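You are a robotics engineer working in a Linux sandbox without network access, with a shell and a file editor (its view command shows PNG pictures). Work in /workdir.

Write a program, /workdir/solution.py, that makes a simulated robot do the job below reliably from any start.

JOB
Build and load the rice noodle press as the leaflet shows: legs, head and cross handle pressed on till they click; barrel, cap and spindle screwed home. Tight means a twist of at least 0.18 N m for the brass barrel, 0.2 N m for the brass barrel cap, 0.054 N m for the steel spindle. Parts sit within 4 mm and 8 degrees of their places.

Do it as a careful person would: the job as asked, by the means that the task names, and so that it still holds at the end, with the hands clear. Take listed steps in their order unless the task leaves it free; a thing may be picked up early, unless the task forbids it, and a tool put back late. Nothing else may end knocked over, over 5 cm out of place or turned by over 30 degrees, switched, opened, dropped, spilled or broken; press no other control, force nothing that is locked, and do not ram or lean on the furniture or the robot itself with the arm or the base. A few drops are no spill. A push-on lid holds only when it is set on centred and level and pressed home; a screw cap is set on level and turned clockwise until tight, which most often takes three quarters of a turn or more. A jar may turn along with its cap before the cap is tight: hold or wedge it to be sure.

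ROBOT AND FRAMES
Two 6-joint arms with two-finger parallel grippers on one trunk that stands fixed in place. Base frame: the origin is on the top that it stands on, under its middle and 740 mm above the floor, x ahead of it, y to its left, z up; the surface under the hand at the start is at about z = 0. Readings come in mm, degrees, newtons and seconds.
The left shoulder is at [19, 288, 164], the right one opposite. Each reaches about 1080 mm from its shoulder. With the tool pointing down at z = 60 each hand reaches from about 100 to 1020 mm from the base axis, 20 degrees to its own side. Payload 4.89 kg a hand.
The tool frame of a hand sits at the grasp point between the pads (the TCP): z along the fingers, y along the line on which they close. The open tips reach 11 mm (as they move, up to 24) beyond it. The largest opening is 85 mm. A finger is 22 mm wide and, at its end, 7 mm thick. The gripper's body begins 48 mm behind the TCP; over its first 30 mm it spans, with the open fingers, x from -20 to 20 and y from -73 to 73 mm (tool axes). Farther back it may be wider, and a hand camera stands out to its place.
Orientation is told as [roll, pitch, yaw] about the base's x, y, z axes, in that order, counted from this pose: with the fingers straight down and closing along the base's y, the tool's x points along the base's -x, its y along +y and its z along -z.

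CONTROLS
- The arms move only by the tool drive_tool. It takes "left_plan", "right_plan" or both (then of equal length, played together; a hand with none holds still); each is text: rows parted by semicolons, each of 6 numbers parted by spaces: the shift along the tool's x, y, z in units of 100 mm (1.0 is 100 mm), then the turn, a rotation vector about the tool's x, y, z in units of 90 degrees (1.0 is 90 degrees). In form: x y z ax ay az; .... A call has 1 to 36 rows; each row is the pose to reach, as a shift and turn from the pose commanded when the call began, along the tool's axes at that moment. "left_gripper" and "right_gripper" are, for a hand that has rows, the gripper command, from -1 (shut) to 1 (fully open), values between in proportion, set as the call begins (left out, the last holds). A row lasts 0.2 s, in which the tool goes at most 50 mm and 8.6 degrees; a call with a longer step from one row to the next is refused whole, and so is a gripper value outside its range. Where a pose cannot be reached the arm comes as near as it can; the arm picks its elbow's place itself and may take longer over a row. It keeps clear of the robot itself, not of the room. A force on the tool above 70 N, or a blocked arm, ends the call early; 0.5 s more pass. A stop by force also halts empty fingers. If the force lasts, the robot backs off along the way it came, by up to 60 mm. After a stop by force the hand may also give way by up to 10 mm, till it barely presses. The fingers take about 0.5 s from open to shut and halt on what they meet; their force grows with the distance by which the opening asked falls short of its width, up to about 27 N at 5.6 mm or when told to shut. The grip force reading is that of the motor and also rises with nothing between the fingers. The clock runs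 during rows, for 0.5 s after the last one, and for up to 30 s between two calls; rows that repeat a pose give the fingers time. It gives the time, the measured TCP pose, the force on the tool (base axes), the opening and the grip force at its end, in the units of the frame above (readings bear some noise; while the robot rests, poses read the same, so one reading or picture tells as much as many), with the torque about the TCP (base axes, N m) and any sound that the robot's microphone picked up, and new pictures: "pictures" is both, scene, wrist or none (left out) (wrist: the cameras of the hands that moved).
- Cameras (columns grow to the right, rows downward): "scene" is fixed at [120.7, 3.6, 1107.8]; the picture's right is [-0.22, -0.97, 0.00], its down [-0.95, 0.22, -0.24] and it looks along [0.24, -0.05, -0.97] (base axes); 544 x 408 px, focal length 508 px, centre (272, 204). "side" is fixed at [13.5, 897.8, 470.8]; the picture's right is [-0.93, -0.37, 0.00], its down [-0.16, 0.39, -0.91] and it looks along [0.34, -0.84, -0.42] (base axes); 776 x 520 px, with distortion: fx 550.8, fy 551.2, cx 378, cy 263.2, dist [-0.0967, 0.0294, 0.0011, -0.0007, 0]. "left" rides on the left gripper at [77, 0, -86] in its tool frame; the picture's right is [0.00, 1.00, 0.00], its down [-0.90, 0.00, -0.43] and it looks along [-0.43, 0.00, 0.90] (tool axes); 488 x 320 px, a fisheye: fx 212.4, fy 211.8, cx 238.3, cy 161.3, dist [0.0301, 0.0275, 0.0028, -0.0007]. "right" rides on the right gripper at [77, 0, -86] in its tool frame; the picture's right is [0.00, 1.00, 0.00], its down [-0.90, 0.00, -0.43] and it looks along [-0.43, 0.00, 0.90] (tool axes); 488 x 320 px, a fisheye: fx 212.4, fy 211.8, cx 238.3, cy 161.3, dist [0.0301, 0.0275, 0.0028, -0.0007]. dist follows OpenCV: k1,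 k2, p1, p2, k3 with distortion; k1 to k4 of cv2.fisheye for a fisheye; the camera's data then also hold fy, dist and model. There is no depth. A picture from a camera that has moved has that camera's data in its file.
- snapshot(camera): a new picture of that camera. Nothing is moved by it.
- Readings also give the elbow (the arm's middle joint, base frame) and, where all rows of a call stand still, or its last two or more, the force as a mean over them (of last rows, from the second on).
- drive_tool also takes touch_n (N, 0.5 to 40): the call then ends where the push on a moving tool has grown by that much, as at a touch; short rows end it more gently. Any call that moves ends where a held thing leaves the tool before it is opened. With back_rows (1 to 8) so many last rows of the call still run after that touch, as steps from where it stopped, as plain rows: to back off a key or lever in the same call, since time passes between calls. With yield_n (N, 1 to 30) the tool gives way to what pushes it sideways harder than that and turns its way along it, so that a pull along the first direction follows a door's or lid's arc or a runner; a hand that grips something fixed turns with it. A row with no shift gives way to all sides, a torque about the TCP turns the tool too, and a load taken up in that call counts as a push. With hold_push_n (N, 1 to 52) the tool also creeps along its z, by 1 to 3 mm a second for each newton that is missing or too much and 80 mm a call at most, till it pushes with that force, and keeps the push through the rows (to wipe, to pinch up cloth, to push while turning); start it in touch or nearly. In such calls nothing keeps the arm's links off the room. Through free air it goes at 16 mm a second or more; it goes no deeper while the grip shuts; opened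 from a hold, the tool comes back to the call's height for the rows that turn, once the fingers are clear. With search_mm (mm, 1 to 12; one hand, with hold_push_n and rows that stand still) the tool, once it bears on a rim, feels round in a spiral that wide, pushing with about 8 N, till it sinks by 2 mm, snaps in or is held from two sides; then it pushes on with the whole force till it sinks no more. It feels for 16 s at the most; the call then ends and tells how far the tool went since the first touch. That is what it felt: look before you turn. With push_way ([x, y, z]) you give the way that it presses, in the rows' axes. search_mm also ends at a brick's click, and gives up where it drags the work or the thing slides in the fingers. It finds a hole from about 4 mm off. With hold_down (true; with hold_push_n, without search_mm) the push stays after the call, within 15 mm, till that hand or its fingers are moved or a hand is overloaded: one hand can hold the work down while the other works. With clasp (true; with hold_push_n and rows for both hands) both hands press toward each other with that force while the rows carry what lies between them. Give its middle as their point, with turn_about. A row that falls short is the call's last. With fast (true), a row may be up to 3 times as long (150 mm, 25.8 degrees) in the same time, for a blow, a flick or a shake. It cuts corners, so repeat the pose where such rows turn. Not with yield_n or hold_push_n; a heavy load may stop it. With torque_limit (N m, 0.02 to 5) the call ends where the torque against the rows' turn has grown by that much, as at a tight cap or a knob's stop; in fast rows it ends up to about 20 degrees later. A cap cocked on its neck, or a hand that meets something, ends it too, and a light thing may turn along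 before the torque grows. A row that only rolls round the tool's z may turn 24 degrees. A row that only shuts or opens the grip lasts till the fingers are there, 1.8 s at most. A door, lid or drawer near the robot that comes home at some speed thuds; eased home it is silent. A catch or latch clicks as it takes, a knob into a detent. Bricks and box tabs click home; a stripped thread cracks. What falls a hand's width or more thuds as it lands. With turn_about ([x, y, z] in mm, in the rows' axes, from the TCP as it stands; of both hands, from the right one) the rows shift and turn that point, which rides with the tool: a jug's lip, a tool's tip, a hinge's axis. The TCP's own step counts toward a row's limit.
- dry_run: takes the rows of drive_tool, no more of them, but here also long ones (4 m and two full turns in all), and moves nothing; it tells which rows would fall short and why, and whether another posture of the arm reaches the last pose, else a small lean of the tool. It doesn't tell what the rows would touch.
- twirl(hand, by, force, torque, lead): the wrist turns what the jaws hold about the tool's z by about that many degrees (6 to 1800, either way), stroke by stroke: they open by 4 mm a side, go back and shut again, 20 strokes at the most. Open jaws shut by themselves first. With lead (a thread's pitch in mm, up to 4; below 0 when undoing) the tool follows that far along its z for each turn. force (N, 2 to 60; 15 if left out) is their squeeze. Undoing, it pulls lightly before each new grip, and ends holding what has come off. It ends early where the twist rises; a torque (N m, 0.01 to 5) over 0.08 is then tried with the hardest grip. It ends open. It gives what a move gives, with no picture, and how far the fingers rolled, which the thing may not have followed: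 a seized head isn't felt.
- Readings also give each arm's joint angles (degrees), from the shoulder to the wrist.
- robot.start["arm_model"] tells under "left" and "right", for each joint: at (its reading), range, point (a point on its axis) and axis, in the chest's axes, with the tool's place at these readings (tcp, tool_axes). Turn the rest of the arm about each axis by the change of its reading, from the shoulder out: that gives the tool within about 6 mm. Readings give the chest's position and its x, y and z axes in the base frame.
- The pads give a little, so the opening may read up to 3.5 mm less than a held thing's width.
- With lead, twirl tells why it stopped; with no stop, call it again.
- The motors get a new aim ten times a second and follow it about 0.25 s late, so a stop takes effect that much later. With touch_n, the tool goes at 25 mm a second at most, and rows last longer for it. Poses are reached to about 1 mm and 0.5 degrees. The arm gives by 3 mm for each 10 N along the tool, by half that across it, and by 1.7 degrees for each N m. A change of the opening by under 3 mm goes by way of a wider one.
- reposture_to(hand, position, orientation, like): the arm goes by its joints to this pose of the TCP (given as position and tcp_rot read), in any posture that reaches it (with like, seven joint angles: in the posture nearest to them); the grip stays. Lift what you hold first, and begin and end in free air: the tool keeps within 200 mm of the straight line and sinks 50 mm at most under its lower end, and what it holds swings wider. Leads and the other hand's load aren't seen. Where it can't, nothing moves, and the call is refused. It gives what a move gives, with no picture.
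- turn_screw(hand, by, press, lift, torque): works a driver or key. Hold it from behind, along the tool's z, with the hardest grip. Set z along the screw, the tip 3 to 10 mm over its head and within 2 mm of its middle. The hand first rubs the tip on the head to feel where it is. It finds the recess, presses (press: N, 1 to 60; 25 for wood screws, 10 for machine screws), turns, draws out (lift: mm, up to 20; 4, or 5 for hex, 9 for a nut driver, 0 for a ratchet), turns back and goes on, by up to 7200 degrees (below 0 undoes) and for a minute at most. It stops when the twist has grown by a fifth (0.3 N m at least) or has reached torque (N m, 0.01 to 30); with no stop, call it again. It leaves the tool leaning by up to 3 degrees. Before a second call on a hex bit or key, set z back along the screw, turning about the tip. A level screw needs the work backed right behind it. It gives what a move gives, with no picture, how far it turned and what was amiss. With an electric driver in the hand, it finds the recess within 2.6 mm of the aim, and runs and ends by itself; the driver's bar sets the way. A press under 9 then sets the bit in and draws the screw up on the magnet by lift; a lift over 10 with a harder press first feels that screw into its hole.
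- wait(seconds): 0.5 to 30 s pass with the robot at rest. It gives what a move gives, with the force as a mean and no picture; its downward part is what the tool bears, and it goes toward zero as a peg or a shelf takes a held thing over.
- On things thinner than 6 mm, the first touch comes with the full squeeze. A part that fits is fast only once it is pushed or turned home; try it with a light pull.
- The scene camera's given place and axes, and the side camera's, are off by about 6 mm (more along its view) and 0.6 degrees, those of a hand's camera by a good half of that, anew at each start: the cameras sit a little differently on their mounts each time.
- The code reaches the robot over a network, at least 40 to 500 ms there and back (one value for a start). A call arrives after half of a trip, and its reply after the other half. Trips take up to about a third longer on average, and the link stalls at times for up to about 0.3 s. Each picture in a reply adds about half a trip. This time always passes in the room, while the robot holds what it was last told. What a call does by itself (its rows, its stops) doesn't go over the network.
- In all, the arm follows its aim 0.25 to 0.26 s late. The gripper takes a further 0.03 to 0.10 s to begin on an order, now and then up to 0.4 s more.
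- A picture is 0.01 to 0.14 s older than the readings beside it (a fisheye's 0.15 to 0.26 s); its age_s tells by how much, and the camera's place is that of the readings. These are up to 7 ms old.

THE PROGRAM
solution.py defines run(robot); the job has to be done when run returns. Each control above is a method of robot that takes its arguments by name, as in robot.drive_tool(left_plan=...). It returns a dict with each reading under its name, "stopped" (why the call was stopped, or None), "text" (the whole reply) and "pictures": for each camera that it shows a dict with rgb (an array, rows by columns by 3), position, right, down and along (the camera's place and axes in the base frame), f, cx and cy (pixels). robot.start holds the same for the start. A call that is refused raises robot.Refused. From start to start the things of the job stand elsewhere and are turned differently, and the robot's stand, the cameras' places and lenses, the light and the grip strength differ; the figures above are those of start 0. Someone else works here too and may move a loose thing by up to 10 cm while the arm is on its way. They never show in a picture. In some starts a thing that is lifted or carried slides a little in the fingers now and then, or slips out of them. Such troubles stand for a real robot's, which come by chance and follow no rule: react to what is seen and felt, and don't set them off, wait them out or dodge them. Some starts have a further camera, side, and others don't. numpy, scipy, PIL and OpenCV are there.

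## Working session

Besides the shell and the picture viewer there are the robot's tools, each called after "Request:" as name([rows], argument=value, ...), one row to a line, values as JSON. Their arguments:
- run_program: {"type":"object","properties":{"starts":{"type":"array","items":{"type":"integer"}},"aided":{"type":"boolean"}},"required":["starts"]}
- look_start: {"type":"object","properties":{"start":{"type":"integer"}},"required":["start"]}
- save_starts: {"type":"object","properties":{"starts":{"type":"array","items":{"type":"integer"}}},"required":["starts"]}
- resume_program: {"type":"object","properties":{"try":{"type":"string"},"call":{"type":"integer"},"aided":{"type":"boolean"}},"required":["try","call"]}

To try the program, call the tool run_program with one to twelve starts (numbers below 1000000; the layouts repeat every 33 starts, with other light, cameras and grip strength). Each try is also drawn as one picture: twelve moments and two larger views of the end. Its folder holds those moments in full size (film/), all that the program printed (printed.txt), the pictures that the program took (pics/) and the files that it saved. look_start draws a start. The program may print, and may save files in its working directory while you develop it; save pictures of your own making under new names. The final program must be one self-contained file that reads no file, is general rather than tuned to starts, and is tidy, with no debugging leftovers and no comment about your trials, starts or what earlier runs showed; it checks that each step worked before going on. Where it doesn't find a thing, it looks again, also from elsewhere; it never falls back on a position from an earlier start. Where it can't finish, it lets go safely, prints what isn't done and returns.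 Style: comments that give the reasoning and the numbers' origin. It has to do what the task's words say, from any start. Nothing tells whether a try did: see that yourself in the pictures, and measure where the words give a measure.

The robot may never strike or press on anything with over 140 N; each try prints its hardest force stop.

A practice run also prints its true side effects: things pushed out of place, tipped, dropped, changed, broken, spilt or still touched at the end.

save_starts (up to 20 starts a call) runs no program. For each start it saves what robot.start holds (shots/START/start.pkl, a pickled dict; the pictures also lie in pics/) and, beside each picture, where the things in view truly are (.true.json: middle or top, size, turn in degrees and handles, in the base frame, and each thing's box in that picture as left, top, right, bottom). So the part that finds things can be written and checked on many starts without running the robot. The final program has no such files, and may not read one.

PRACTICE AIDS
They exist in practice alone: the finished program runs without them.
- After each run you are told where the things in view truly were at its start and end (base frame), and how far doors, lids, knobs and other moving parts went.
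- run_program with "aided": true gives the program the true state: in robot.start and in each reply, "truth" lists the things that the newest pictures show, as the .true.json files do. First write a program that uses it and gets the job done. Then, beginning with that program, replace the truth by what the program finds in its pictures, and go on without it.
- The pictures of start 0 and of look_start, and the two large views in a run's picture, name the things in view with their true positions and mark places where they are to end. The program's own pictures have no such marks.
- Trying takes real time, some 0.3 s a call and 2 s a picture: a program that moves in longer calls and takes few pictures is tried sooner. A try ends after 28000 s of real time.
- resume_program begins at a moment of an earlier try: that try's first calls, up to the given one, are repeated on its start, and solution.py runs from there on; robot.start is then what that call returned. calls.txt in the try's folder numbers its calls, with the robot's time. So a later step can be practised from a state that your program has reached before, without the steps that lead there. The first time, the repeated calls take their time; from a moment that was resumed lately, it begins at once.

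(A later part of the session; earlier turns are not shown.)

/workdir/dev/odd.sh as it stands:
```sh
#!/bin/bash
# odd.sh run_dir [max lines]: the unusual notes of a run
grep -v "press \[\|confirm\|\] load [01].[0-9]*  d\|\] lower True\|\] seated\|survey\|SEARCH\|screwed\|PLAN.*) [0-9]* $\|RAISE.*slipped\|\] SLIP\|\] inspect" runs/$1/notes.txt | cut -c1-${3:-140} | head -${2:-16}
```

Request:
run_program(starts=[1001,1006,154,155,156,157,158,159,160,161,162,163], aided=true)

```text
start 1001: the program ran to its end; ended at 1069 s after 563 calls; force stops 0; side effects: none; picture: runs/039_start1001/film.png
truly, at the start (base frame, mm): noodle press base middle [324.0, -144.0, 11.0], turned -87.0 degrees; noodle dish middle [180.0, 48.0, 15.0], turned 21.0 degrees; pierced brass disc middle [238.0, -300.0, 23.0], turned -90.0 degrees; rice dough roll middle [174.0, -406.0, 18.0], turned -85.0 degrees; wooden piston middle [257.0, -513.0, 25.0], turned -126.0 degrees; steel leg middle [416.0, 224.0, 50.0], turned -84.0 degrees; steel leg middle [423.0, 154.0, 50.0], turned -84.0 degrees; steel leg middle [430.0, 85.0, 50.0], turned -84.0 degrees; three-armed press head middle [199.0, 246.0, 25.0], turned -28.0 degrees; brass barrel middle [446.0, -371.0, 46.0], turned -146.0 degrees; brass barrel cap middle [155.0, -314.0, 11.0], turned -99.0 degrees; steel spindle middle [449.0, -285.0, 44.0], turned -156.0 degrees; cross handle middle [323.0, -445.0, 27.0], turned -90.0 degrees; noodle press leaflet middle [611.0, -121.0, 133.0], turned -90.0 degrees; press barrel board middle [328.0, -390.0, 17.0], turned -90.0 degrees; press frame board middle [331.0, 165.0, 12.0], turned -84.0 degrees
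truly, at the end (base frame, mm): noodle press base middle [324.0, -144.0, 11.0], turned -87.0 degrees; noodle dish middle [323.0, -143.0, 19.0], turned 54.0 degrees; pierced brass disc middle [324.0, -144.0, 83.0], turned -90.0 degrees; rice dough roll middle [321.0, -143.0, 103.0], turned -127.0 degrees; steel leg middle [291.0, -208.0, 47.0], turned -89.0 degrees; steel leg middle [285.0, -84.0, 47.0], turned -98.0 degrees; steel leg middle [396.0, -140.0, 47.0], turned -82.0 degrees; three-armed press head middle [342.0, -143.0, 85.0], turned -88.0 degrees; brass barrel middle [324.0, -144.0, 120.0], turned -146.0 degrees; brass barrel cap middle [324.0, -144.0, 156.0], turned 67.0 degrees; steel spindle middle [324.0, -144.0, 179.0], turned -153.0 degrees; cross handle middle [324.0, -144.0, 209.0], turned -27.0 degrees

start 1006: the program ran to its end; ended at 1061 s after 514 calls; force stops 0; side effects: none; picture: runs/039_start1006/film.png
truly, at the start (base frame, mm): noodle press base middle [336.0, -22.0, 11.0], turned -102.0 degrees; noodle dish middle [318.0, 171.0, 21.0], turned -1.0 degrees; pierced brass disc middle [249.0, -211.0, 23.0], turned -89.0 degrees; rice dough roll middle [169.0, -215.0, 17.0], turned 126.0 degrees; wooden piston middle [217.0, -454.0, 13.0], turned 114.0 degrees; steel leg middle [402.0, 322.0, 50.0], turned -86.0 degrees; steel leg middle [407.0, 252.0, 50.0], turned -86.0 degrees; steel leg middle [412.0, 182.0, 50.0], turned -86.0 degrees; three-armed press head middle [218.0, 368.0, 24.0], turned 119.0 degrees; brass barrel middle [500.0, -384.0, 39.0], turned -38.0 degrees; brass barrel cap middle [397.0, -244.0, 23.0], turned -105.0 degrees; steel spindle middle [416.0, -183.0, 44.0], turned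 177.0 degrees; cross handle middle [337.0, -355.0, 27.0], turned -89.0 degrees; noodle press leaflet middle [602.0, -15.0, 133.0], turned -90.0 degrees; press frame board middle [316.0, 266.0, 12.0], turned -86.0 degrees; press barrel board middle [341.0, -300.0, 17.0], turned -89.0 degrees
truly, at the end (base frame, mm): noodle press base middle [336.0, -22.0, 11.0], turned -102.0 degrees; noodle dish middle [335.0, -21.0, 19.0], turned -12.0 degrees; pierced brass disc middle [336.0, -23.0, 83.0], turned -89.0 degrees; rice dough roll middle [334.0, -23.0, 103.0], turned 106.0 degrees; wooden piston middle [336.0, -23.0, 133.0], turned 112.0 degrees; steel leg middle [406.0, -37.0, 47.0], turned -115.0 degrees; steel leg middle [288.0, -75.0, 47.0], turned -117.0 degrees; steel leg middle [314.0, 47.0, 47.0], turned -86.0 degrees; three-armed press head middle [324.0, -35.0, 85.0], turned 138.0 degrees; brass barrel middle [336.0, -22.0, 120.0], turned -23.0 degrees; brass barrel cap middle [336.0, -22.0, 156.0], turned -102.0 degrees; steel spindle middle [336.0, -22.0, 179.0], turned -178.0 degrees; cross handle middle [336.0, -22.0, 209.0], turned -102.0 degrees

start 154: the program ran to its end; ended at 1120 s after 539 calls; force stops 0; side effects: none; picture: runs/039_start154/film.png
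truly, at the start (base frame, mm): noodle press base middle [319.0, -76.0, 11.0], turned -83.0 degrees; noodle dish middle [331.0, 140.0, 21.0], turned 77.0 degrees; pierced brass disc middle [234.0, -264.0, 23.0], turned -82.0 degrees; rice dough roll middle [251.0, -392.0, 29.0], turned 29.0 degrees; wooden piston middle [211.0, -463.0, 22.0], turned -61.0 degrees; steel leg middle [421.0, 275.0, 50.0], turned -97.0 degrees; steel leg middle [413.0, 206.0, 50.0], turned -97.0 degrees; steel leg middle [404.0, 136.0, 50.0], turned -97.0 degrees; three-armed press head middle [468.0, 385.0, 20.0], turned -20.0 degrees; brass barrel middle [138.0, -297.0, 34.0], turned -100.0 degrees; brass barrel cap middle [493.0, -431.0, 19.0], turned 146.0 degrees; steel spindle middle [391.0, -392.0, 44.0], turned -18.0 degrees; cross handle middle [338.0, -396.0, 27.0], turned -82.0 degrees; noodle press leaflet middle [630.0, -96.0, 133.0], turned -85.0 degrees; press barrel board middle [335.0, -341.0, 17.0], turned -82.0 degrees; press frame board middle [326.0, 237.0, 12.0], turned -97.0 degrees
truly, at the end (base frame, mm): noodle press base middle [319.0, -75.0, 11.0], turned -84.0 degrees; noodle dish middle [318.0, -74.0, 19.0], turned 66.0 degrees; pierced brass disc middle [318.0, -76.0, 83.0], turned -89.0 degrees; rice dough roll middle [319.0, -76.0, 103.0], turned 25.0 degrees; wooden piston middle [319.0, -75.0, 133.0], turned -38.0 degrees; steel leg middle [290.0, -141.0, 47.0], turned -144.0 degrees; steel leg middle [276.0, -18.0, 47.0], turned -109.0 degrees; steel leg middle [390.0, -67.0, 47.0], turned -117.0 degrees; three-armed press head middle [337.0, -74.0, 85.0], turned -84.0 degrees; brass barrel middle [319.0, -75.0, 120.0], turned -133.0 degrees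; brass barrel cap middle [319.0, -76.0, 156.0], turned 153.0 degrees; steel spindle middle [319.0, -76.0, 179.0], turned 19.0 degrees; cross handle middle [319.0, -76.0, 209.0], turned -83.0 degrees

start 155: the program ran to its end; ended at 1134 s after 525 calls; force stops 0; side effects: none; picture: runs/039_start155/film.png
truly, at the start (base frame, mm): noodle press base middle [342.0, 34.0, 11.0], turned -93.0 degrees; noodle dish middle [194.0, 281.0, 19.0], turned 154.0 degrees; pierced brass disc middle [247.0, -161.0, 23.0], turned -85.0 degrees; rice dough roll middle [186.0, -185.0, 17.0], turned 79.0 degrees; wooden piston middle [206.0, -266.0, 21.0], turned -34.0 degrees; steel leg middle [425.0, 374.0, 50.0], turned -91.0 degrees; steel leg middle [424.0, 304.0, 50.0], turned -91.0 degrees; steel leg middle [423.0, 234.0, 50.0], turned -91.0 degrees; three-armed press head middle [295.0, 448.0, 24.0], turned -76.0 degrees; brass barrel middle [392.0, -152.0, 46.0], turned -56.0 degrees; brass barrel cap middle [415.0, -358.0, 23.0], turned -75.0 degrees; steel spindle middle [460.0, -223.0, 44.0], turned 173.0 degrees; cross handle middle [344.0, -299.0, 27.0], turned -85.0 degrees; noodle press leaflet middle [584.0, 143.0, 133.0], turned -90.0 degrees; press frame board middle [334.0, 325.0, 12.0], turned -91.0 degrees; press barrel board middle [345.0, -244.0, 17.0], turned -85.0 degrees
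truly, at the end (base frame, mm): noodle press base middle [342.0, 34.0, 11.0], turned -93.0 degrees; noodle dish middle [341.0, 35.0, 19.0], turned -171.0 degrees; pierced brass disc middle [343.0, 34.0, 83.0], turned -82.0 degrees; rice dough roll middle [343.0, 37.0, 103.0], turned 94.0 degrees; wooden piston middle [342.0, 35.0, 133.0], turned -4.0 degrees; steel leg middle [414.0, 31.0, 47.0], turned -117.0 degrees; steel leg middle [303.0, -26.0, 47.0], turned -121.0 degrees; steel leg middle [309.0, 98.0, 47.0], turned -109.0 degrees; three-armed press head middle [360.0, 33.0, 85.0], turned -94.0 degrees; brass barrel middle [342.0, 34.0, 120.0], turned -61.0 degrees; brass barrel cap middle [342.0, 34.0, 156.0], turned -46.0 degrees; steel spindle middle [342.0, 34.0, 179.0], turned -160.0 degrees; cross handle middle [342.0, 34.0, 209.0], turned -94.0 degrees

start 156: the program ran to its end; ended at 1039 s after 522 calls; force stops 0; side effects: none; picture: runs/039_start156/film.png
truly, at the start (base frame, mm): noodle press base middle [339.0, 20.0, 11.0], turned -84.0 degrees; noodle dish middle [219.0, 230.0, 21.0], turned 18.0 degrees; pierced brass disc middle [238.0, -150.0, 23.0], turned -90.0 degrees; rice dough roll middle [250.0, -354.0, 29.0], turned -163.0 degrees; wooden piston middle [165.0, -288.0, 13.0], turned -48.0 degrees; steel leg middle [420.0, 379.0, 50.0], turned -91.0 degrees; steel leg middle [419.0, 309.0, 50.0], turned -91.0 degrees; steel leg middle [418.0, 239.0, 50.0], turned -91.0 degrees; three-armed press head middle [212.0, 410.0, 26.0], turned -63.0 degrees; brass barrel middle [401.0, -431.0, 25.0], turned -2.0 degrees; brass barrel cap middle [453.0, -153.0, 23.0], turned -143.0 degrees; steel spindle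 middle [161.0, -218.0, 32.0], turned -154.0 degrees; cross handle middle [323.0, -295.0, 27.0], turned -90.0 degrees; noodle press leaflet middle [636.0, -90.0, 133.0], turned -92.0 degrees; press barrel board middle [328.0, -240.0, 17.0], turned -90.0 degrees; press frame board middle [329.0, 330.0, 12.0], turned -91.0 degrees
truly, at the end (base frame, mm): noodle press base middle [338.0, 20.0, 11.0], turned -84.0 degrees; noodle dish middle [337.0, 19.0, 19.0], turned 10.0 degrees; pierced brass disc middle [338.0, 19.0, 83.0], turned -88.0 degrees; rice dough roll middle [339.0, 20.0, 103.0], turned -161.0 degrees; wooden piston middle [338.0, 21.0, 133.0], turned -41.0 degrees; steel leg middle [309.0, -46.0, 47.0], turned -144.0 degrees; steel leg middle [296.0, 78.0, 47.0], turned -110.0 degrees; steel leg middle [410.0, 28.0, 47.0], turned -97.0 degrees; three-armed press head middle [356.0, 22.0, 85.0], turned -84.0 degrees; brass barrel middle [338.0, 20.0, 120.0], turned 53.0 degrees; brass barrel cap middle [338.0, 20.0, 156.0], turned -140.0 degrees; steel spindle middle [338.0, 20.0, 179.0], turned -148.0 degrees; cross handle middle [338.0, 20.0, 209.0], turned -84.0 degrees
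truly, parts that move: brown carton right wall turns from 90 (shut) to 0 (open) degrees: 2 at the start, 2 to 2 on the way, 2 at the end

start 157: the program ran to its end; ended at 866 s after 457 calls; force stops 0; side effects: none; picture: runs/039_start157/film.png
truly, at the start (base frame, mm): noodle press base middle [270.0, 12.0, 11.0], turned -92.0 degrees; noodle dish middle [96.0, 235.0, 9.0], turned -15.0 degrees; pierced brass disc middle [188.0, -150.0, 23.0], turned -90.0 degrees; rice dough roll middle [156.0, -226.0, 29.0], turned 24.0 degrees; wooden piston middle [362.0, -244.0, 25.0], turned -161.0 degrees; steel leg middle [370.0, 360.0, 50.0], turned -89.0 degrees; steel leg middle [371.0, 290.0, 50.0], turned -89.0 degrees; steel leg middle [373.0, 220.0, 50.0], turned -89.0 degrees; three-armed press head middle [212.0, 434.0, 24.0], turned 93.0 degrees; brass barrel middle [190.0, -409.0, 34.0], turned 13.0 degrees; brass barrel cap middle [106.0, 87.0, 11.0], turned -97.0 degrees; steel spindle middle [423.0, -74.0, 32.0], turned 60.0 degrees; cross handle middle [273.0, -295.0, 27.0], turned -90.0 degrees; noodle press leaflet middle [593.0, -69.0, 133.0], turned -92.0 degrees; press barrel board middle [278.0, -240.0, 17.0], turned -90.0 degrees; press frame board middle [281.0, 308.0, 12.0], turned -89.0 degrees
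truly, at the end (base frame, mm): noodle press base middle [270.0, 12.0, 11.0], turned -92.0 degrees; noodle dish middle [270.0, 11.0, 19.0], turned -15.0 degrees; pierced brass disc middle [270.0, 12.0, 83.0], turned -93.0 degrees; rice dough roll middle [272.0, 11.0, 103.0], turned -36.0 degrees; wooden piston middle [270.0, 13.0, 133.0], turned -164.0 degrees; steel leg middle [232.0, -49.0, 47.0], turned -136.0 degrees; steel leg middle [236.0, 75.0, 47.0], turned -108.0 degrees; steel leg middle [342.0, 10.0, 47.0], turned -103.0 degrees; three-armed press head middle [262.0, 28.0, 85.0], turned 28.0 degrees; brass barrel middle [270.0, 12.0, 120.0], turned -8.0 degrees; brass barrel cap middle [270.0, 12.0, 156.0], turned -143.0 degrees; steel spindle middle [270.0, 12.0, 179.0], turned 73.0 degrees; cross handle middle [270.0, 12.0, 209.0], turned -92.0 degrees

start 158: the program ran to its end; ended at 930 s after 485 calls; force stops 0; side effects: none; picture: runs/039_start158/film.png
truly, at the start (base frame, mm): noodle press base middle [329.0, 28.0, 11.0], turned -91.0 degrees; noodle dish middle [243.0, 195.0, 21.0], turned 174.0 degrees; pierced brass disc middle [242.0, -128.0, 23.0], turned -90.0 degrees; rice dough roll middle [502.0, -216.0, 18.0], turned -86.0 degrees; wooden piston middle [263.0, -408.0, 13.0], turned -156.0 degrees; steel leg middle [414.0, 349.0, 50.0], turned -88.0 degrees; steel leg middle [416.0, 279.0, 50.0], turned -88.0 degrees; steel leg middle [419.0, 209.0, 50.0], turned -88.0 degrees; three-armed press head middle [236.0, 413.0, 24.0], turned 63.0 degrees; brass barrel middle [138.0, -98.0, 34.0], turned 126.0 degrees; brass barrel cap middle [332.0, -133.0, 23.0], turned -90.0 degrees; steel spindle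 middle [246.0, -187.0, 44.0], turned -74.0 degrees; cross handle middle [327.0, -273.0, 27.0], turned -90.0 degrees; noodle press leaflet middle [615.0, 81.0, 133.0], turned -87.0 degrees; press barrel board middle [332.0, -218.0, 17.0], turned -90.0 degrees; press frame board middle [325.0, 296.0, 12.0], turned -88.0 degrees
truly, at the end (base frame, mm): noodle press base middle [328.0, 28.0, 11.0], turned -91.0 degrees; noodle dish middle [327.0, 28.0, 19.0], turned 161.0 degrees; pierced brass disc middle [328.0, 28.0, 83.0], turned -90.0 degrees; rice dough roll middle [326.0, 31.0, 103.0], turned 100.0 degrees; wooden piston middle [328.0, 29.0, 133.0], turned -156.0 degrees; steel leg middle [291.0, -34.0, 47.0], turned -135.0 degrees; steel leg middle [293.0, 91.0, 47.0], turned -105.0 degrees; steel leg middle [400.0, 27.0, 47.0], turned -102.0 degrees; three-armed press head middle [320.0, 44.0, 85.0], turned 29.0 degrees; brass barrel middle [328.0, 28.0, 120.0], turned 124.0 degrees; brass barrel cap middle [328.0, 28.0, 156.0], turned -76.0 degrees; steel spindle middle [328.0, 28.0, 179.0], turned -59.0 degrees; cross handle middle [328.0, 28.0, 209.0], turned -91.0 degrees

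start 159: the program ran to its end; ended at 1234 s after 573 calls; force stops 0; side effects: none; picture: runs/039_start159/film.png
truly, at the start (base frame, mm): noodle press base middle [283.0, 37.0, 11.0], turned -90.0 degrees; noodle dish middle [275.0, 219.0, 21.0], turned -111.0 degrees; pierced brass disc middle [238.0, -150.0, 23.0], turned -90.0 degrees; rice dough roll middle [324.0, -148.0, 29.0], turned -49.0 degrees; wooden piston middle [271.0, -233.0, 25.0], turned -110.0 degrees; steel leg middle [394.0, 369.0, 50.0], turned -85.0 degrees; steel leg middle [400.0, 299.0, 50.0], turned -85.0 degrees; steel leg middle [406.0, 229.0, 50.0], turned -85.0 degrees; three-armed press head middle [319.0, 487.0, 20.0], turned -20.0 degrees; brass barrel middle [435.0, -203.0, 46.0], turned 127.0 degrees; brass barrel cap middle [510.0, -293.0, 11.0], turned 58.0 degrees; steel spindle middle [172.0, -311.0, 32.0], turned 40.0 degrees; cross handle middle [323.0, -295.0, 27.0], turned -90.0 degrees; noodle press leaflet middle [608.0, 82.0, 133.0], turned -88.0 degrees; press barrel board middle [328.0, -240.0, 17.0], turned -90.0 degrees; press frame board middle [309.0, 311.0, 12.0], turned -85.0 degrees
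truly, at the end (base frame, mm): noodle press base middle [282.0, 37.0, 11.0], turned -90.0 degrees; noodle dish middle [281.0, 37.0, 19.0], turned -123.0 degrees; pierced brass disc middle [282.0, 36.0, 83.0], turned -91.0 degrees; rice dough roll middle [282.0, 36.0, 103.0], turned -32.0 degrees; wooden piston middle [282.0, 37.0, 133.0], turned -116.0 degrees; steel leg middle [246.0, -25.0, 47.0], turned -130.0 degrees; steel leg middle [247.0, 100.0, 47.0], turned -105.0 degrees; steel leg middle [354.0, 37.0, 47.0], turned -104.0 degrees; three-armed press head middle [300.0, 37.0, 85.0], turned -91.0 degrees; brass barrel middle [282.0, 37.0, 120.0], turned 135.0 degrees; brass barrel cap middle [282.0, 37.0, 156.0], turned 97.0 degrees; steel spindle middle [282.0, 37.0, 179.0], turned 39.0 degrees; cross handle middle [282.0, 37.0, 209.0], turned -90.0 degrees
truly, parts that move: brown carton right wall turns from 90 (shut) to 0 (open) degrees: 2 at the start, 2 to 2 on the way, 2 at the end

start 160: the program ran to its end; ended at 979 s after 521 calls; force stops 0; side effects: none; picture: runs/039_start160/film.png
truly, at the start (base frame, mm): noodle press base middle [252.0, 27.0, 11.0], turned -17.0 degrees; noodle dish middle [220.0, 243.0, 21.0], turned 3.0 degrees; pierced brass disc middle [188.0, -150.0, 23.0], turned -90.0 degrees; rice dough roll middle [324.0, -389.0, 22.0], turned 45.0 degrees; wooden piston middle [275.0, -160.0, 25.0], turned 55.0 degrees; steel leg middle [362.0, 362.0, 50.0], turned -92.0 degrees; steel leg middle [359.0, 292.0, 50.0], turned -92.0 degrees; steel leg middle [357.0, 222.0, 50.0], turned -92.0 degrees; three-armed press head middle [232.0, 403.0, 24.0], turned -156.0 degrees; brass barrel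 middle [388.0, -165.0, 46.0], turned 129.0 degrees; brass barrel cap middle [406.0, -307.0, 23.0], turned 126.0 degrees; steel spindle middle [196.0, -380.0, 32.0], turned 176.0 degrees; cross handle middle [273.0, -295.0, 27.0], turned -90.0 degrees; noodle press leaflet middle [577.0, -61.0, 133.0], turned -91.0 degrees; press barrel board middle [278.0, -240.0, 17.0], turned -90.0 degrees; press frame board middle [270.0, 315.0, 12.0], turned -92.0 degrees
truly, at the end (base frame, mm): noodle press base middle [252.0, 27.0, 11.0], turned -17.0 degrees; noodle dish middle [251.0, 26.0, 19.0], turned 34.0 degrees; pierced brass disc middle [252.0, 28.0, 83.0], turned -94.0 degrees; rice dough roll middle [251.0, 25.0, 103.0], turned 69.0 degrees; wooden piston middle [252.0, 27.0, 133.0], turned 68.0 degrees; steel leg middle [301.0, -25.0, 47.0], turned -139.0 degrees; steel leg middle [182.0, 11.0, 47.0], turned -133.0 degrees; steel leg middle [272.0, 96.0, 47.0], turned -104.0 degrees; three-armed press head middle [264.0, 14.0, 85.0], turned -137.0 degrees; brass barrel middle [252.0, 27.0, 120.0], turned 127.0 degrees; brass barrel cap middle [252.0, 27.0, 156.0], turned 169.0 degrees; steel spindle middle [252.0, 27.0, 179.0], turned 175.0 degrees; cross handle middle [252.0, 27.0, 209.0], turned -137.0 degrees

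start 161: the program ran to its end; ended at 1226 s after 548 calls; force stops 0; side effects: none; picture: runs/039_start161/film.png
truly, at the start (base frame, mm): noodle press base middle [258.0, -76.0, 11.0], turned -7.0 degrees; noodle dish middle [235.0, 108.0, 21.0], turned -95.0 degrees; pierced brass disc middle [238.0, -250.0, 23.0], turned -90.0 degrees; rice dough roll middle [169.0, -354.0, 17.0], turned 93.0 degrees; wooden piston middle [164.0, -480.0, 13.0], turned 165.0 degrees; steel leg middle [442.0, 262.0, 50.0], turned -90.0 degrees; steel leg middle [442.0, 192.0, 50.0], turned -90.0 degrees; steel leg middle [443.0, 122.0, 50.0], turned -90.0 degrees; three-armed press head middle [403.0, 384.0, 20.0], turned 37.0 degrees; brass barrel middle [491.0, -350.0, 34.0], turned 96.0 degrees; brass barrel cap middle [431.0, -451.0, 23.0], turned 54.0 degrees; steel spindle middle [215.0, -311.0, 44.0], turned 109.0 degrees; cross handle middle [323.0, -395.0, 27.0], turned -90.0 degrees; noodle press leaflet middle [635.0, -41.0, 133.0], turned -96.0 degrees; press barrel board middle [328.0, -340.0, 17.0], turned -90.0 degrees; press frame board middle [352.0, 212.0, 12.0], turned -90.0 degrees
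truly, at the end (base frame, mm): noodle press base middle [258.0, -76.0, 11.0], turned -7.0 degrees; noodle dish middle [260.0, -77.0, 19.0], turned -42.0 degrees; pierced brass disc middle [259.0, -76.0, 83.0], turned -85.0 degrees; rice dough roll middle [257.0, -76.0, 103.0], turned -86.0 degrees; wooden piston middle [259.0, -76.0, 133.0], turned 163.0 degrees; steel leg middle [316.0, -120.0, 47.0], turned -127.0 degrees; steel leg middle [192.0, -104.0, 47.0], turned -119.0 degrees; steel leg middle [267.0, -5.0, 47.0], turned -90.0 degrees; three-armed press head middle [260.0, -58.0, 85.0], turned -7.0 degrees; brass barrel middle [258.0, -76.0, 120.0], turned 118.0 degrees; brass barrel cap middle [258.0, -76.0, 156.0], turned 60.0 degrees; steel spindle middle [258.0, -76.0, 179.0], turned 117.0 degrees; cross handle middle [258.0, -76.0, 209.0], turned -127.0 degrees

start 162: the program ran to its end; ended at 895 s after 483 calls; force stops 0; side effects: none; picture: runs/039_start162/film.png
truly, at the start (base frame, mm): noodle press base middle [288.0, 35.0, 11.0], turned -90.0 degrees; noodle dish middle [325.0, 210.0, 21.0], turned -132.0 degrees; pierced brass disc middle [239.0, -152.0, 23.0], turned -89.0 degrees; rice dough roll middle [442.0, -202.0, 29.0], turned 159.0 degrees; wooden piston middle [479.0, -321.0, 19.0], turned 84.0 degrees; steel leg middle [427.0, 349.0, 50.0], turned -94.0 degrees; steel leg middle [423.0, 279.0, 50.0], turned -94.0 degrees; steel leg middle [418.0, 209.0, 50.0], turned -94.0 degrees; three-armed press head middle [294.0, 442.0, 24.0], turned 137.0 degrees; brass barrel middle [221.0, -400.0, 39.0], turned 4.0 degrees; brass barrel cap middle [152.0, -272.0, 11.0], turned 92.0 degrees; steel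 spindle middle [474.0, -139.0, 32.0], turned 104.0 degrees; cross handle middle [327.0, -295.0, 27.0], turned -89.0 degrees; noodle press leaflet middle [625.0, 63.0, 133.0], turned -95.0 degrees; press barrel board middle [331.0, -240.0, 17.0], turned -89.0 degrees; press frame board middle [334.0, 305.0, 12.0], turned -94.0 degrees
truly, at the end (base frame, mm): noodle press base middle [288.0, 36.0, 11.0], turned -90.0 degrees; noodle dish middle [288.0, 38.0, 19.0], turned -134.0 degrees; pierced brass disc middle [288.0, 36.0, 83.0], turned -81.0 degrees; rice dough roll middle [287.0, 35.0, 103.0], turned 174.0 degrees; wooden piston middle [287.0, 36.0, 133.0], turned 126.0 degrees; steel leg middle [360.0, 36.0, 47.0], turned -117.0 degrees; steel leg middle [251.0, -26.0, 47.0], turned -132.0 degrees; steel leg middle [252.0, 99.0, 47.0], turned -106.0 degrees; three-armed press head middle [278.0, 21.0, 85.0], turned 149.0 degrees; brass barrel middle [288.0, 36.0, 120.0], turned -9.0 degrees; brass barrel cap middle [288.0, 36.0, 156.0], turned 92.0 degrees; steel spindle middle [288.0, 36.0, 179.0], turned 118.0 degrees; cross handle middle [288.0, 36.0, 209.0], turned -91.0 degrees

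start 163: the program ran to its end; ended at 1348 s after 552 calls; force stops 0; side effects: none; picture: runs/039_start163/film.png
truly, at the start (base frame, mm): noodle press base middle [296.0, 67.0, 11.0], turned -94.0 degrees; noodle dish middle [491.0, 367.0, 9.0], turned -150.0 degrees; pierced brass disc middle [186.0, -125.0, 23.0], turned -84.0 degrees; rice dough roll middle [399.0, -314.0, 29.0], turned 162.0 degrees; wooden piston middle [186.0, -378.0, 13.0], turned -50.0 degrees; steel leg middle [395.0, 397.0, 50.0], turned -94.0 degrees; steel leg middle [391.0, 327.0, 50.0], turned -94.0 degrees; steel leg middle [386.0, 257.0, 50.0], turned -94.0 degrees; three-armed press head middle [279.0, 487.0, 24.0], turned 156.0 degrees; brass barrel middle [92.0, -70.0, 34.0], turned 158.0 degrees; brass barrel cap middle [319.0, -138.0, 23.0], turned -33.0 degrees; steel spindle middle [409.0, -73.0, 32.0], turned 103.0 degrees; cross handle middle [285.0, -261.0, 27.0], turned -84.0 degrees; noodle press leaflet middle [597.0, 2.0, 133.0], turned -95.0 degrees; press barrel board middle [284.0, -206.0, 17.0], turned -84.0 degrees; press frame board middle [302.0, 353.0, 12.0], turned -94.0 degrees
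truly, at the end (base frame, mm): noodle press base middle [296.0, 67.0, 11.0], turned -94.0 degrees; noodle dish middle [294.0, 68.0, 19.0], turned -166.0 degrees; pierced brass disc middle [296.0, 67.0, 83.0], turned -84.0 degrees; rice dough roll middle [399.0, -314.0, 29.0], turned 162.0 degrees; wooden piston middle [186.0, -378.0, 13.0], turned -50.0 degrees; steel leg middle [367.0, 62.0, 47.0], turned -125.0 degrees; steel leg middle [255.0, 8.0, 47.0], turned -125.0 degrees; steel leg middle [265.0, 132.0, 47.0], turned -94.0 degrees; three-armed press head middle [285.0, 53.0, 85.0], turned 145.0 degrees; brass barrel middle [78.0, -2.0, 25.0], turned 15.0 degrees; brass barrel cap middle [319.0, -138.0, 23.0], turned -33.0 degrees; steel spindle middle [409.0, -73.0, 32.0], turned 103.0 degrees; cross handle middle [285.0, -261.0, 27.0], turned -84.0 degrees
Not done: the barrel can't be got at where it is. Not yet in the press: barrel, dough, piston, cap, spindle, handle.
```

```bash
cd /workdir; grep -n "" runs/039_start163/notes.txt | sed -n '1p;45,140p' | cut -c1-330
```

```text
1:[36|62] survey -520.0 650.0 doubted set() [array([-3.8,  2.7, -0.4,  0.2,  0.2,  0.2]), array([-0.8,  4. , -6.1,  0.2,  0.1, -0. ])] leaflet [569.   5. 132.] 1.49; base [296.  68.  10.] 0.94; left board [302. 353.  12.] 1.11; right board [ 285. -206.   17.] 1.24; leg 1 [386. 257.  50.] 0.77; leg 2 [391. 327.  50.] 0.69; leg 3 
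45:[173|322] load 1.12  d [-0.2  0.2 -0. ] [ 0.   0.7 -0. ] err[ 0.4 -0.8 -0.1] tilt 1/0
46:[173|322] confirm base 1.22 moved 0.1 err[ 0.  -0.  -1.8] tilt 0/0
47:[177|328] lower True calls 1 xyz [ 0.4 -0.6 16.9] clicked 4
48:[180|332] seated disc err[ 0.  -0.1 -1.3] tilt 0/0 calls 1 clicked 4
49:[180|332] PLAN barrel left ((54, 10), 135, 0, 0) 21 
50:[183|339] confirm barrel 0.83 moved 0.7 err[ 0.2 -0.2 -0. ] tilt 0/0
51:[189|354] !! ['stopped in row 22 (left hand): the held thing left the tool; the commanded pose is now the measured one']
52:[189|354] RAISE the barrel has slipped out of the fingers
53:[189|354] SLIP [('barrel', array([259.1,  25.9, 195.7]))]
54:[202|383] NOT SEATED barrel err[179.9  27.9   9.1] tilt 0/90 calls 11 clicked 4
55:[202|383] SEARCH barrel
56:[206|389] found barrel [78.9 -2.1 24.4] 1.01 tilt 90 err[-0.1 -0.1 -0.6] tilt 90/90
57:[216|404] RIBS [0.41, 0.43] [-0.3  1.   0. ]
58:[216|404] inspect barrel 1.36 tilt 90 err[ 0.   0.1 -1.5] tilt 90/90
59:[216|404] SHOVE barrel
60:[251|480] SHOVE barrel
61:[251|480] RAISE the barrel can't be got at where it is
62:[251|480] TROUBLE []
63:[251|480] SEARCH barrel
64:[255|516] found barrel [78.3 -2.6 24.4] 1.03 tilt 91 err[ 0.3 -0.6 -0.6] tilt 91/90
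65:[265|535] RIBS [0.69, 0.48] [-0.3  1.   0. ]
66:[265|535] inspect barrel 1.20 tilt 90 err[ 0.3 -0.2 -2.8] tilt 90/90
67:[265|535] SHOVE barrel
68:[301|621] SHOVE barrel
69:[301|621] RAISE the barrel can't be got at where it is
70:[301|621] TROUBLE []
71:[301|621] SEARCH barrel
72:[305|650] found barrel [78.3 -2.5 24.4] 1.03 tilt 91 err[ 0.3 -0.5 -0.6] tilt 91/90
73:[315|669] RIBS [0.63, 0.51] [-0.3  1.   0. ]
74:[315|669] inspect barrel 1.29 tilt 90 err[ 0.3 -0.3 -3.2] tilt 90/90
75:[315|669] SHOVE barrel
76:[351|759] SHOVE barrel
77:[351|759] RAISE the barrel can't be got at where it is
78:[351|759] TROUBLE []
79:[351|759] SEARCH barrel
80:[355|789] found barrel [78.5 -2.7 23.7] 1.02 tilt 91 err[ 0.5 -0.7 -1.3] tilt 91/90
81:[365|808] RIBS [0.54, 0.42] [-0.3  1.   0. ]
82:[365|808] inspect barrel 1.29 tilt 90 err[ 0.4 -0.3 -3.2] tilt 90/90
83:[365|808] SHOVE barrel
84:[401|898] SHOVE barrel
85:[401|898] RAISE the barrel can't be got at where it is
86:[401|898] TROUBLE []
87:[401|898] SEARCH barrel
88:[405|931] found barrel [78.7 -2.5 24.2] 1.01 tilt 92 err[ 0.7 -0.5 -0.8] tilt 92/90
89:[415|951] RIBS [0.53, 0.43] [-0.3  1.   0. ]
90:[415|951] inspect barrel 1.18 tilt 90 err[ 0.5 -0.  -2.8] tilt 90/90
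91:[415|951] SHOVE barrel
92:[451|1045] SHOVE barrel
93:[451|1045] RAISE the barrel can't be got at where it is
94:[451|1045] TROUBLE []
95:[451|1045] SEARCH barrel
96:[455|1074] found barrel [78.5 -2.8 23.9] 1.06 tilt 91 err[ 0.5 -0.8 -1.1] tilt 91/90
97:[465|1094] RIBS [0.13, 0.19] [-0.3  1.   0. ]
98:[465|1094] inspect barrel 1.19 tilt 90 err[ 0.4 -0.2 -3.4] tilt 90/90
99:[465|1094] SHOVE barrel
100:[501|1182] SHOVE barrel
101:[501|1182] RAISE the barrel can't be got at where it is
102:[501|1182] TROUBLE []
103:[501|1182] SEARCH barrel
104:[505|1209] found barrel [78.4 -2.4 23.9] 1.00 tilt 91 err[ 0.4 -0.4 -1.1] tilt 91/90
105:[515|1228] RIBS [0.35, 0.55] [-0.3  1.   0. ]
106:[515|1228] inspect barrel 1.19 tilt 90 err[ 0.2 -0.3 -3.4] tilt 90/90
107:[515|1228] SHOVE barrel
108:[551|1313] SHOVE barrel
109:[551|1313] RAISE the barrel can't be got at where it is
110:[552|1348] END real 2145 cpu 445 rss 372 vm
```

```bash
cd /workdir && for s in 1001 1006 154 155 156 157 158 159 160 161 162; do echo "== $s"; dev/odd.sh 039_start$s | cut -c1-200; done
```

```text
== 1001
[117|221] NOT SEATED dish err[ 1.1 -0.1 -0.3] tilt 1/2 calls 3 clicked 3
[126|242] !! ['stopped in row 1 (right hand): the held thing left the tool; the commanded pose is now the measured one']
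[131|249] NOT SEATED dish err[ 0.5  0.4 -1. ] tilt 3/3 calls 3 clicked 3
[562|1064] DONE clicked 5
[563|1069] END real 1780 cpu 93 rss 354 vm
== 1006
[284|536] lower False calls 2 xyz [-0.2 -0.1  9.1] clicked 1
[449|870] SIDE [324.  14. 147.] 7 ---+++ -> 3 
[453|884] SIDE [348. -60. 147.] 7 -- -> 1 
[513|1056] DONE clicked 5
[514|1061] END real 1685 cpu 89 rss 336 vm
== 154
[479|939] !! ['stopped in row 7 (right hand): the held thing left the tool; the commanded pose is now the measured one']
[484|946] found handle [ 316.9 -399.1   19.7] 0.96 tilt 0 err[-0.1  0.9 -0.3] tilt 0/0
[538|1115] DONE clicked 5
[539|1120] END real 1781 cpu 99 rss 354 vm
== 155
[117|263] GRIP FAILED 76.2 [ -0.9  -0.4 -11. ]
[123|273] found head [318.1 379.6  23.2] 0.83 tilt 0 err[-0.9 -0.5 -0.8] tilt 0/0
[132|294] !! ['stopped in row 5 (left hand): the held thing left the tool; the commanded pose is now the measured one']
[137|303] found head [319.2 379.   23.2] 0.55 tilt 0 err[ 0.3 -0.4 -0.8] tilt 0/0
[152|344] !! ['heard: thud', 'stopped in row 8 (left hand): the held thing left the tool; the commanded pose is now the measured one']
[157|352] found head [342.8 343.5  25.5] 0.62 tilt 6 err[ 0.2  1.1 -4.5] tilt 6/6
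[524|1127] DONE clicked 5
[525|1134] END real 1745 cpu 94 rss 357 vm
== 156
[174|351] RIBS [0.54, 0.54, 0.29] [-0. -1. -0.]
[521|1034] DONE clicked 5
[522|1039] END real 1704 cpu 92 rss 354 vm
== 157
[120|234] load -0.07 UNCONFIRMED d [ 0.3 -0.2  0. ] [ 0.4  0.9 -0.6] err[-0.1  0.6  5.6] tilt 1/17
[120|234] RAISE the head is not in the fingers as it was taken
[120|234] TROUBLE [('head', array([272.5,   8.2, 150.9]))]
[121|237] ASIDE head
[131|255] found head [259.9 258.4  23. ] 0.73 tilt 0 err[-0.1  0.4 -1. ] tilt 0/0
[456|860] DONE clicked 5
[457|866] END real 1457 cpu 75 rss 354 vm
== 158
[484|925] DONE clicked 5
[485|930] END real 1510 cpu 73 rss 336 vm
== 159
[253|486] GRIP FAILED 0.0 [ 0.   0.2 -0.8]
[259|495] found piston [ 323.4 -188.    25. ] 0.94 tilt 0 err[-0.6 -0.   0. ] tilt 0/0
[348|743] SIDE [317.  37. 147.] 7  -> 3 
[352|754] SIDE [249.  37. 147.] 7  -> 3 
[572|1227] DONE clicked 5
[573|1234] END real 1952 cpu 101 rss 357 vm
== 160
[118|218] load -0.08 UNCONFIRMED d [-1.2  0.1 -0.5] [-0.2 -1.3  0.3] err[ 1.2  0.2 -1.8] tilt 1/13
[118|218] RAISE the head is not in the fingers as it was taken
[118|218] TROUBLE [('head', array([257.7,  30. , 151.8]))]
[119|220] ASIDE head
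[129|237] found head [299.7 258.8  23.1] 0.75 tilt 0 err[-0.3 -0.8 -0.9] tilt 0/0
[136|250] GRIP FAILED 0.0 [-0.8  0.2 -2.2]
[142|260] found head [280.9 329.9  23. ] 0.80 tilt 0 err[-0.2 -0.2 -1. ] tilt 0/0
[276|510] !! ['stopped in row 7 (right hand): the held thing left the tool; the commanded pose is now the measured one']
[281|517] found dough [ 332.8 -408.6   16.9] 1.43 tilt 0 err[-0.2  0.4 -0.1] tilt 0/0
[520|974] DONE clicked 5
[521|979] END real 1631 cpu 84 rss 356 vm
== 161
[104|229] NOT SEATED dish err[ 0.4 -0.1 -0.7] tilt 2/2 calls 3 clicked 3
[281|602]   as_seen piston 0.05 moved 8.8 err[-7.3 91.3 -0. ] tilt 0/0
[285|610] found piston [ 174.  -573.1   13. ] 1.16 tilt 0 err[ 1.  -1.1 -0. ] tilt 0/0
[471|997] SIDE [263. -38. 147.] 7 -+ -> 1 
[475|1009] SIDE [ 254. -115.  148.] 7 -+ -> 1 
[547|1221] DONE clicked 5
[548|1225] END real 1912 cpu 98 rss 354 vm
== 162
[482|890] DONE clicked 5
[483|895] END real 1474 cpu 72 rss 355 vm
```

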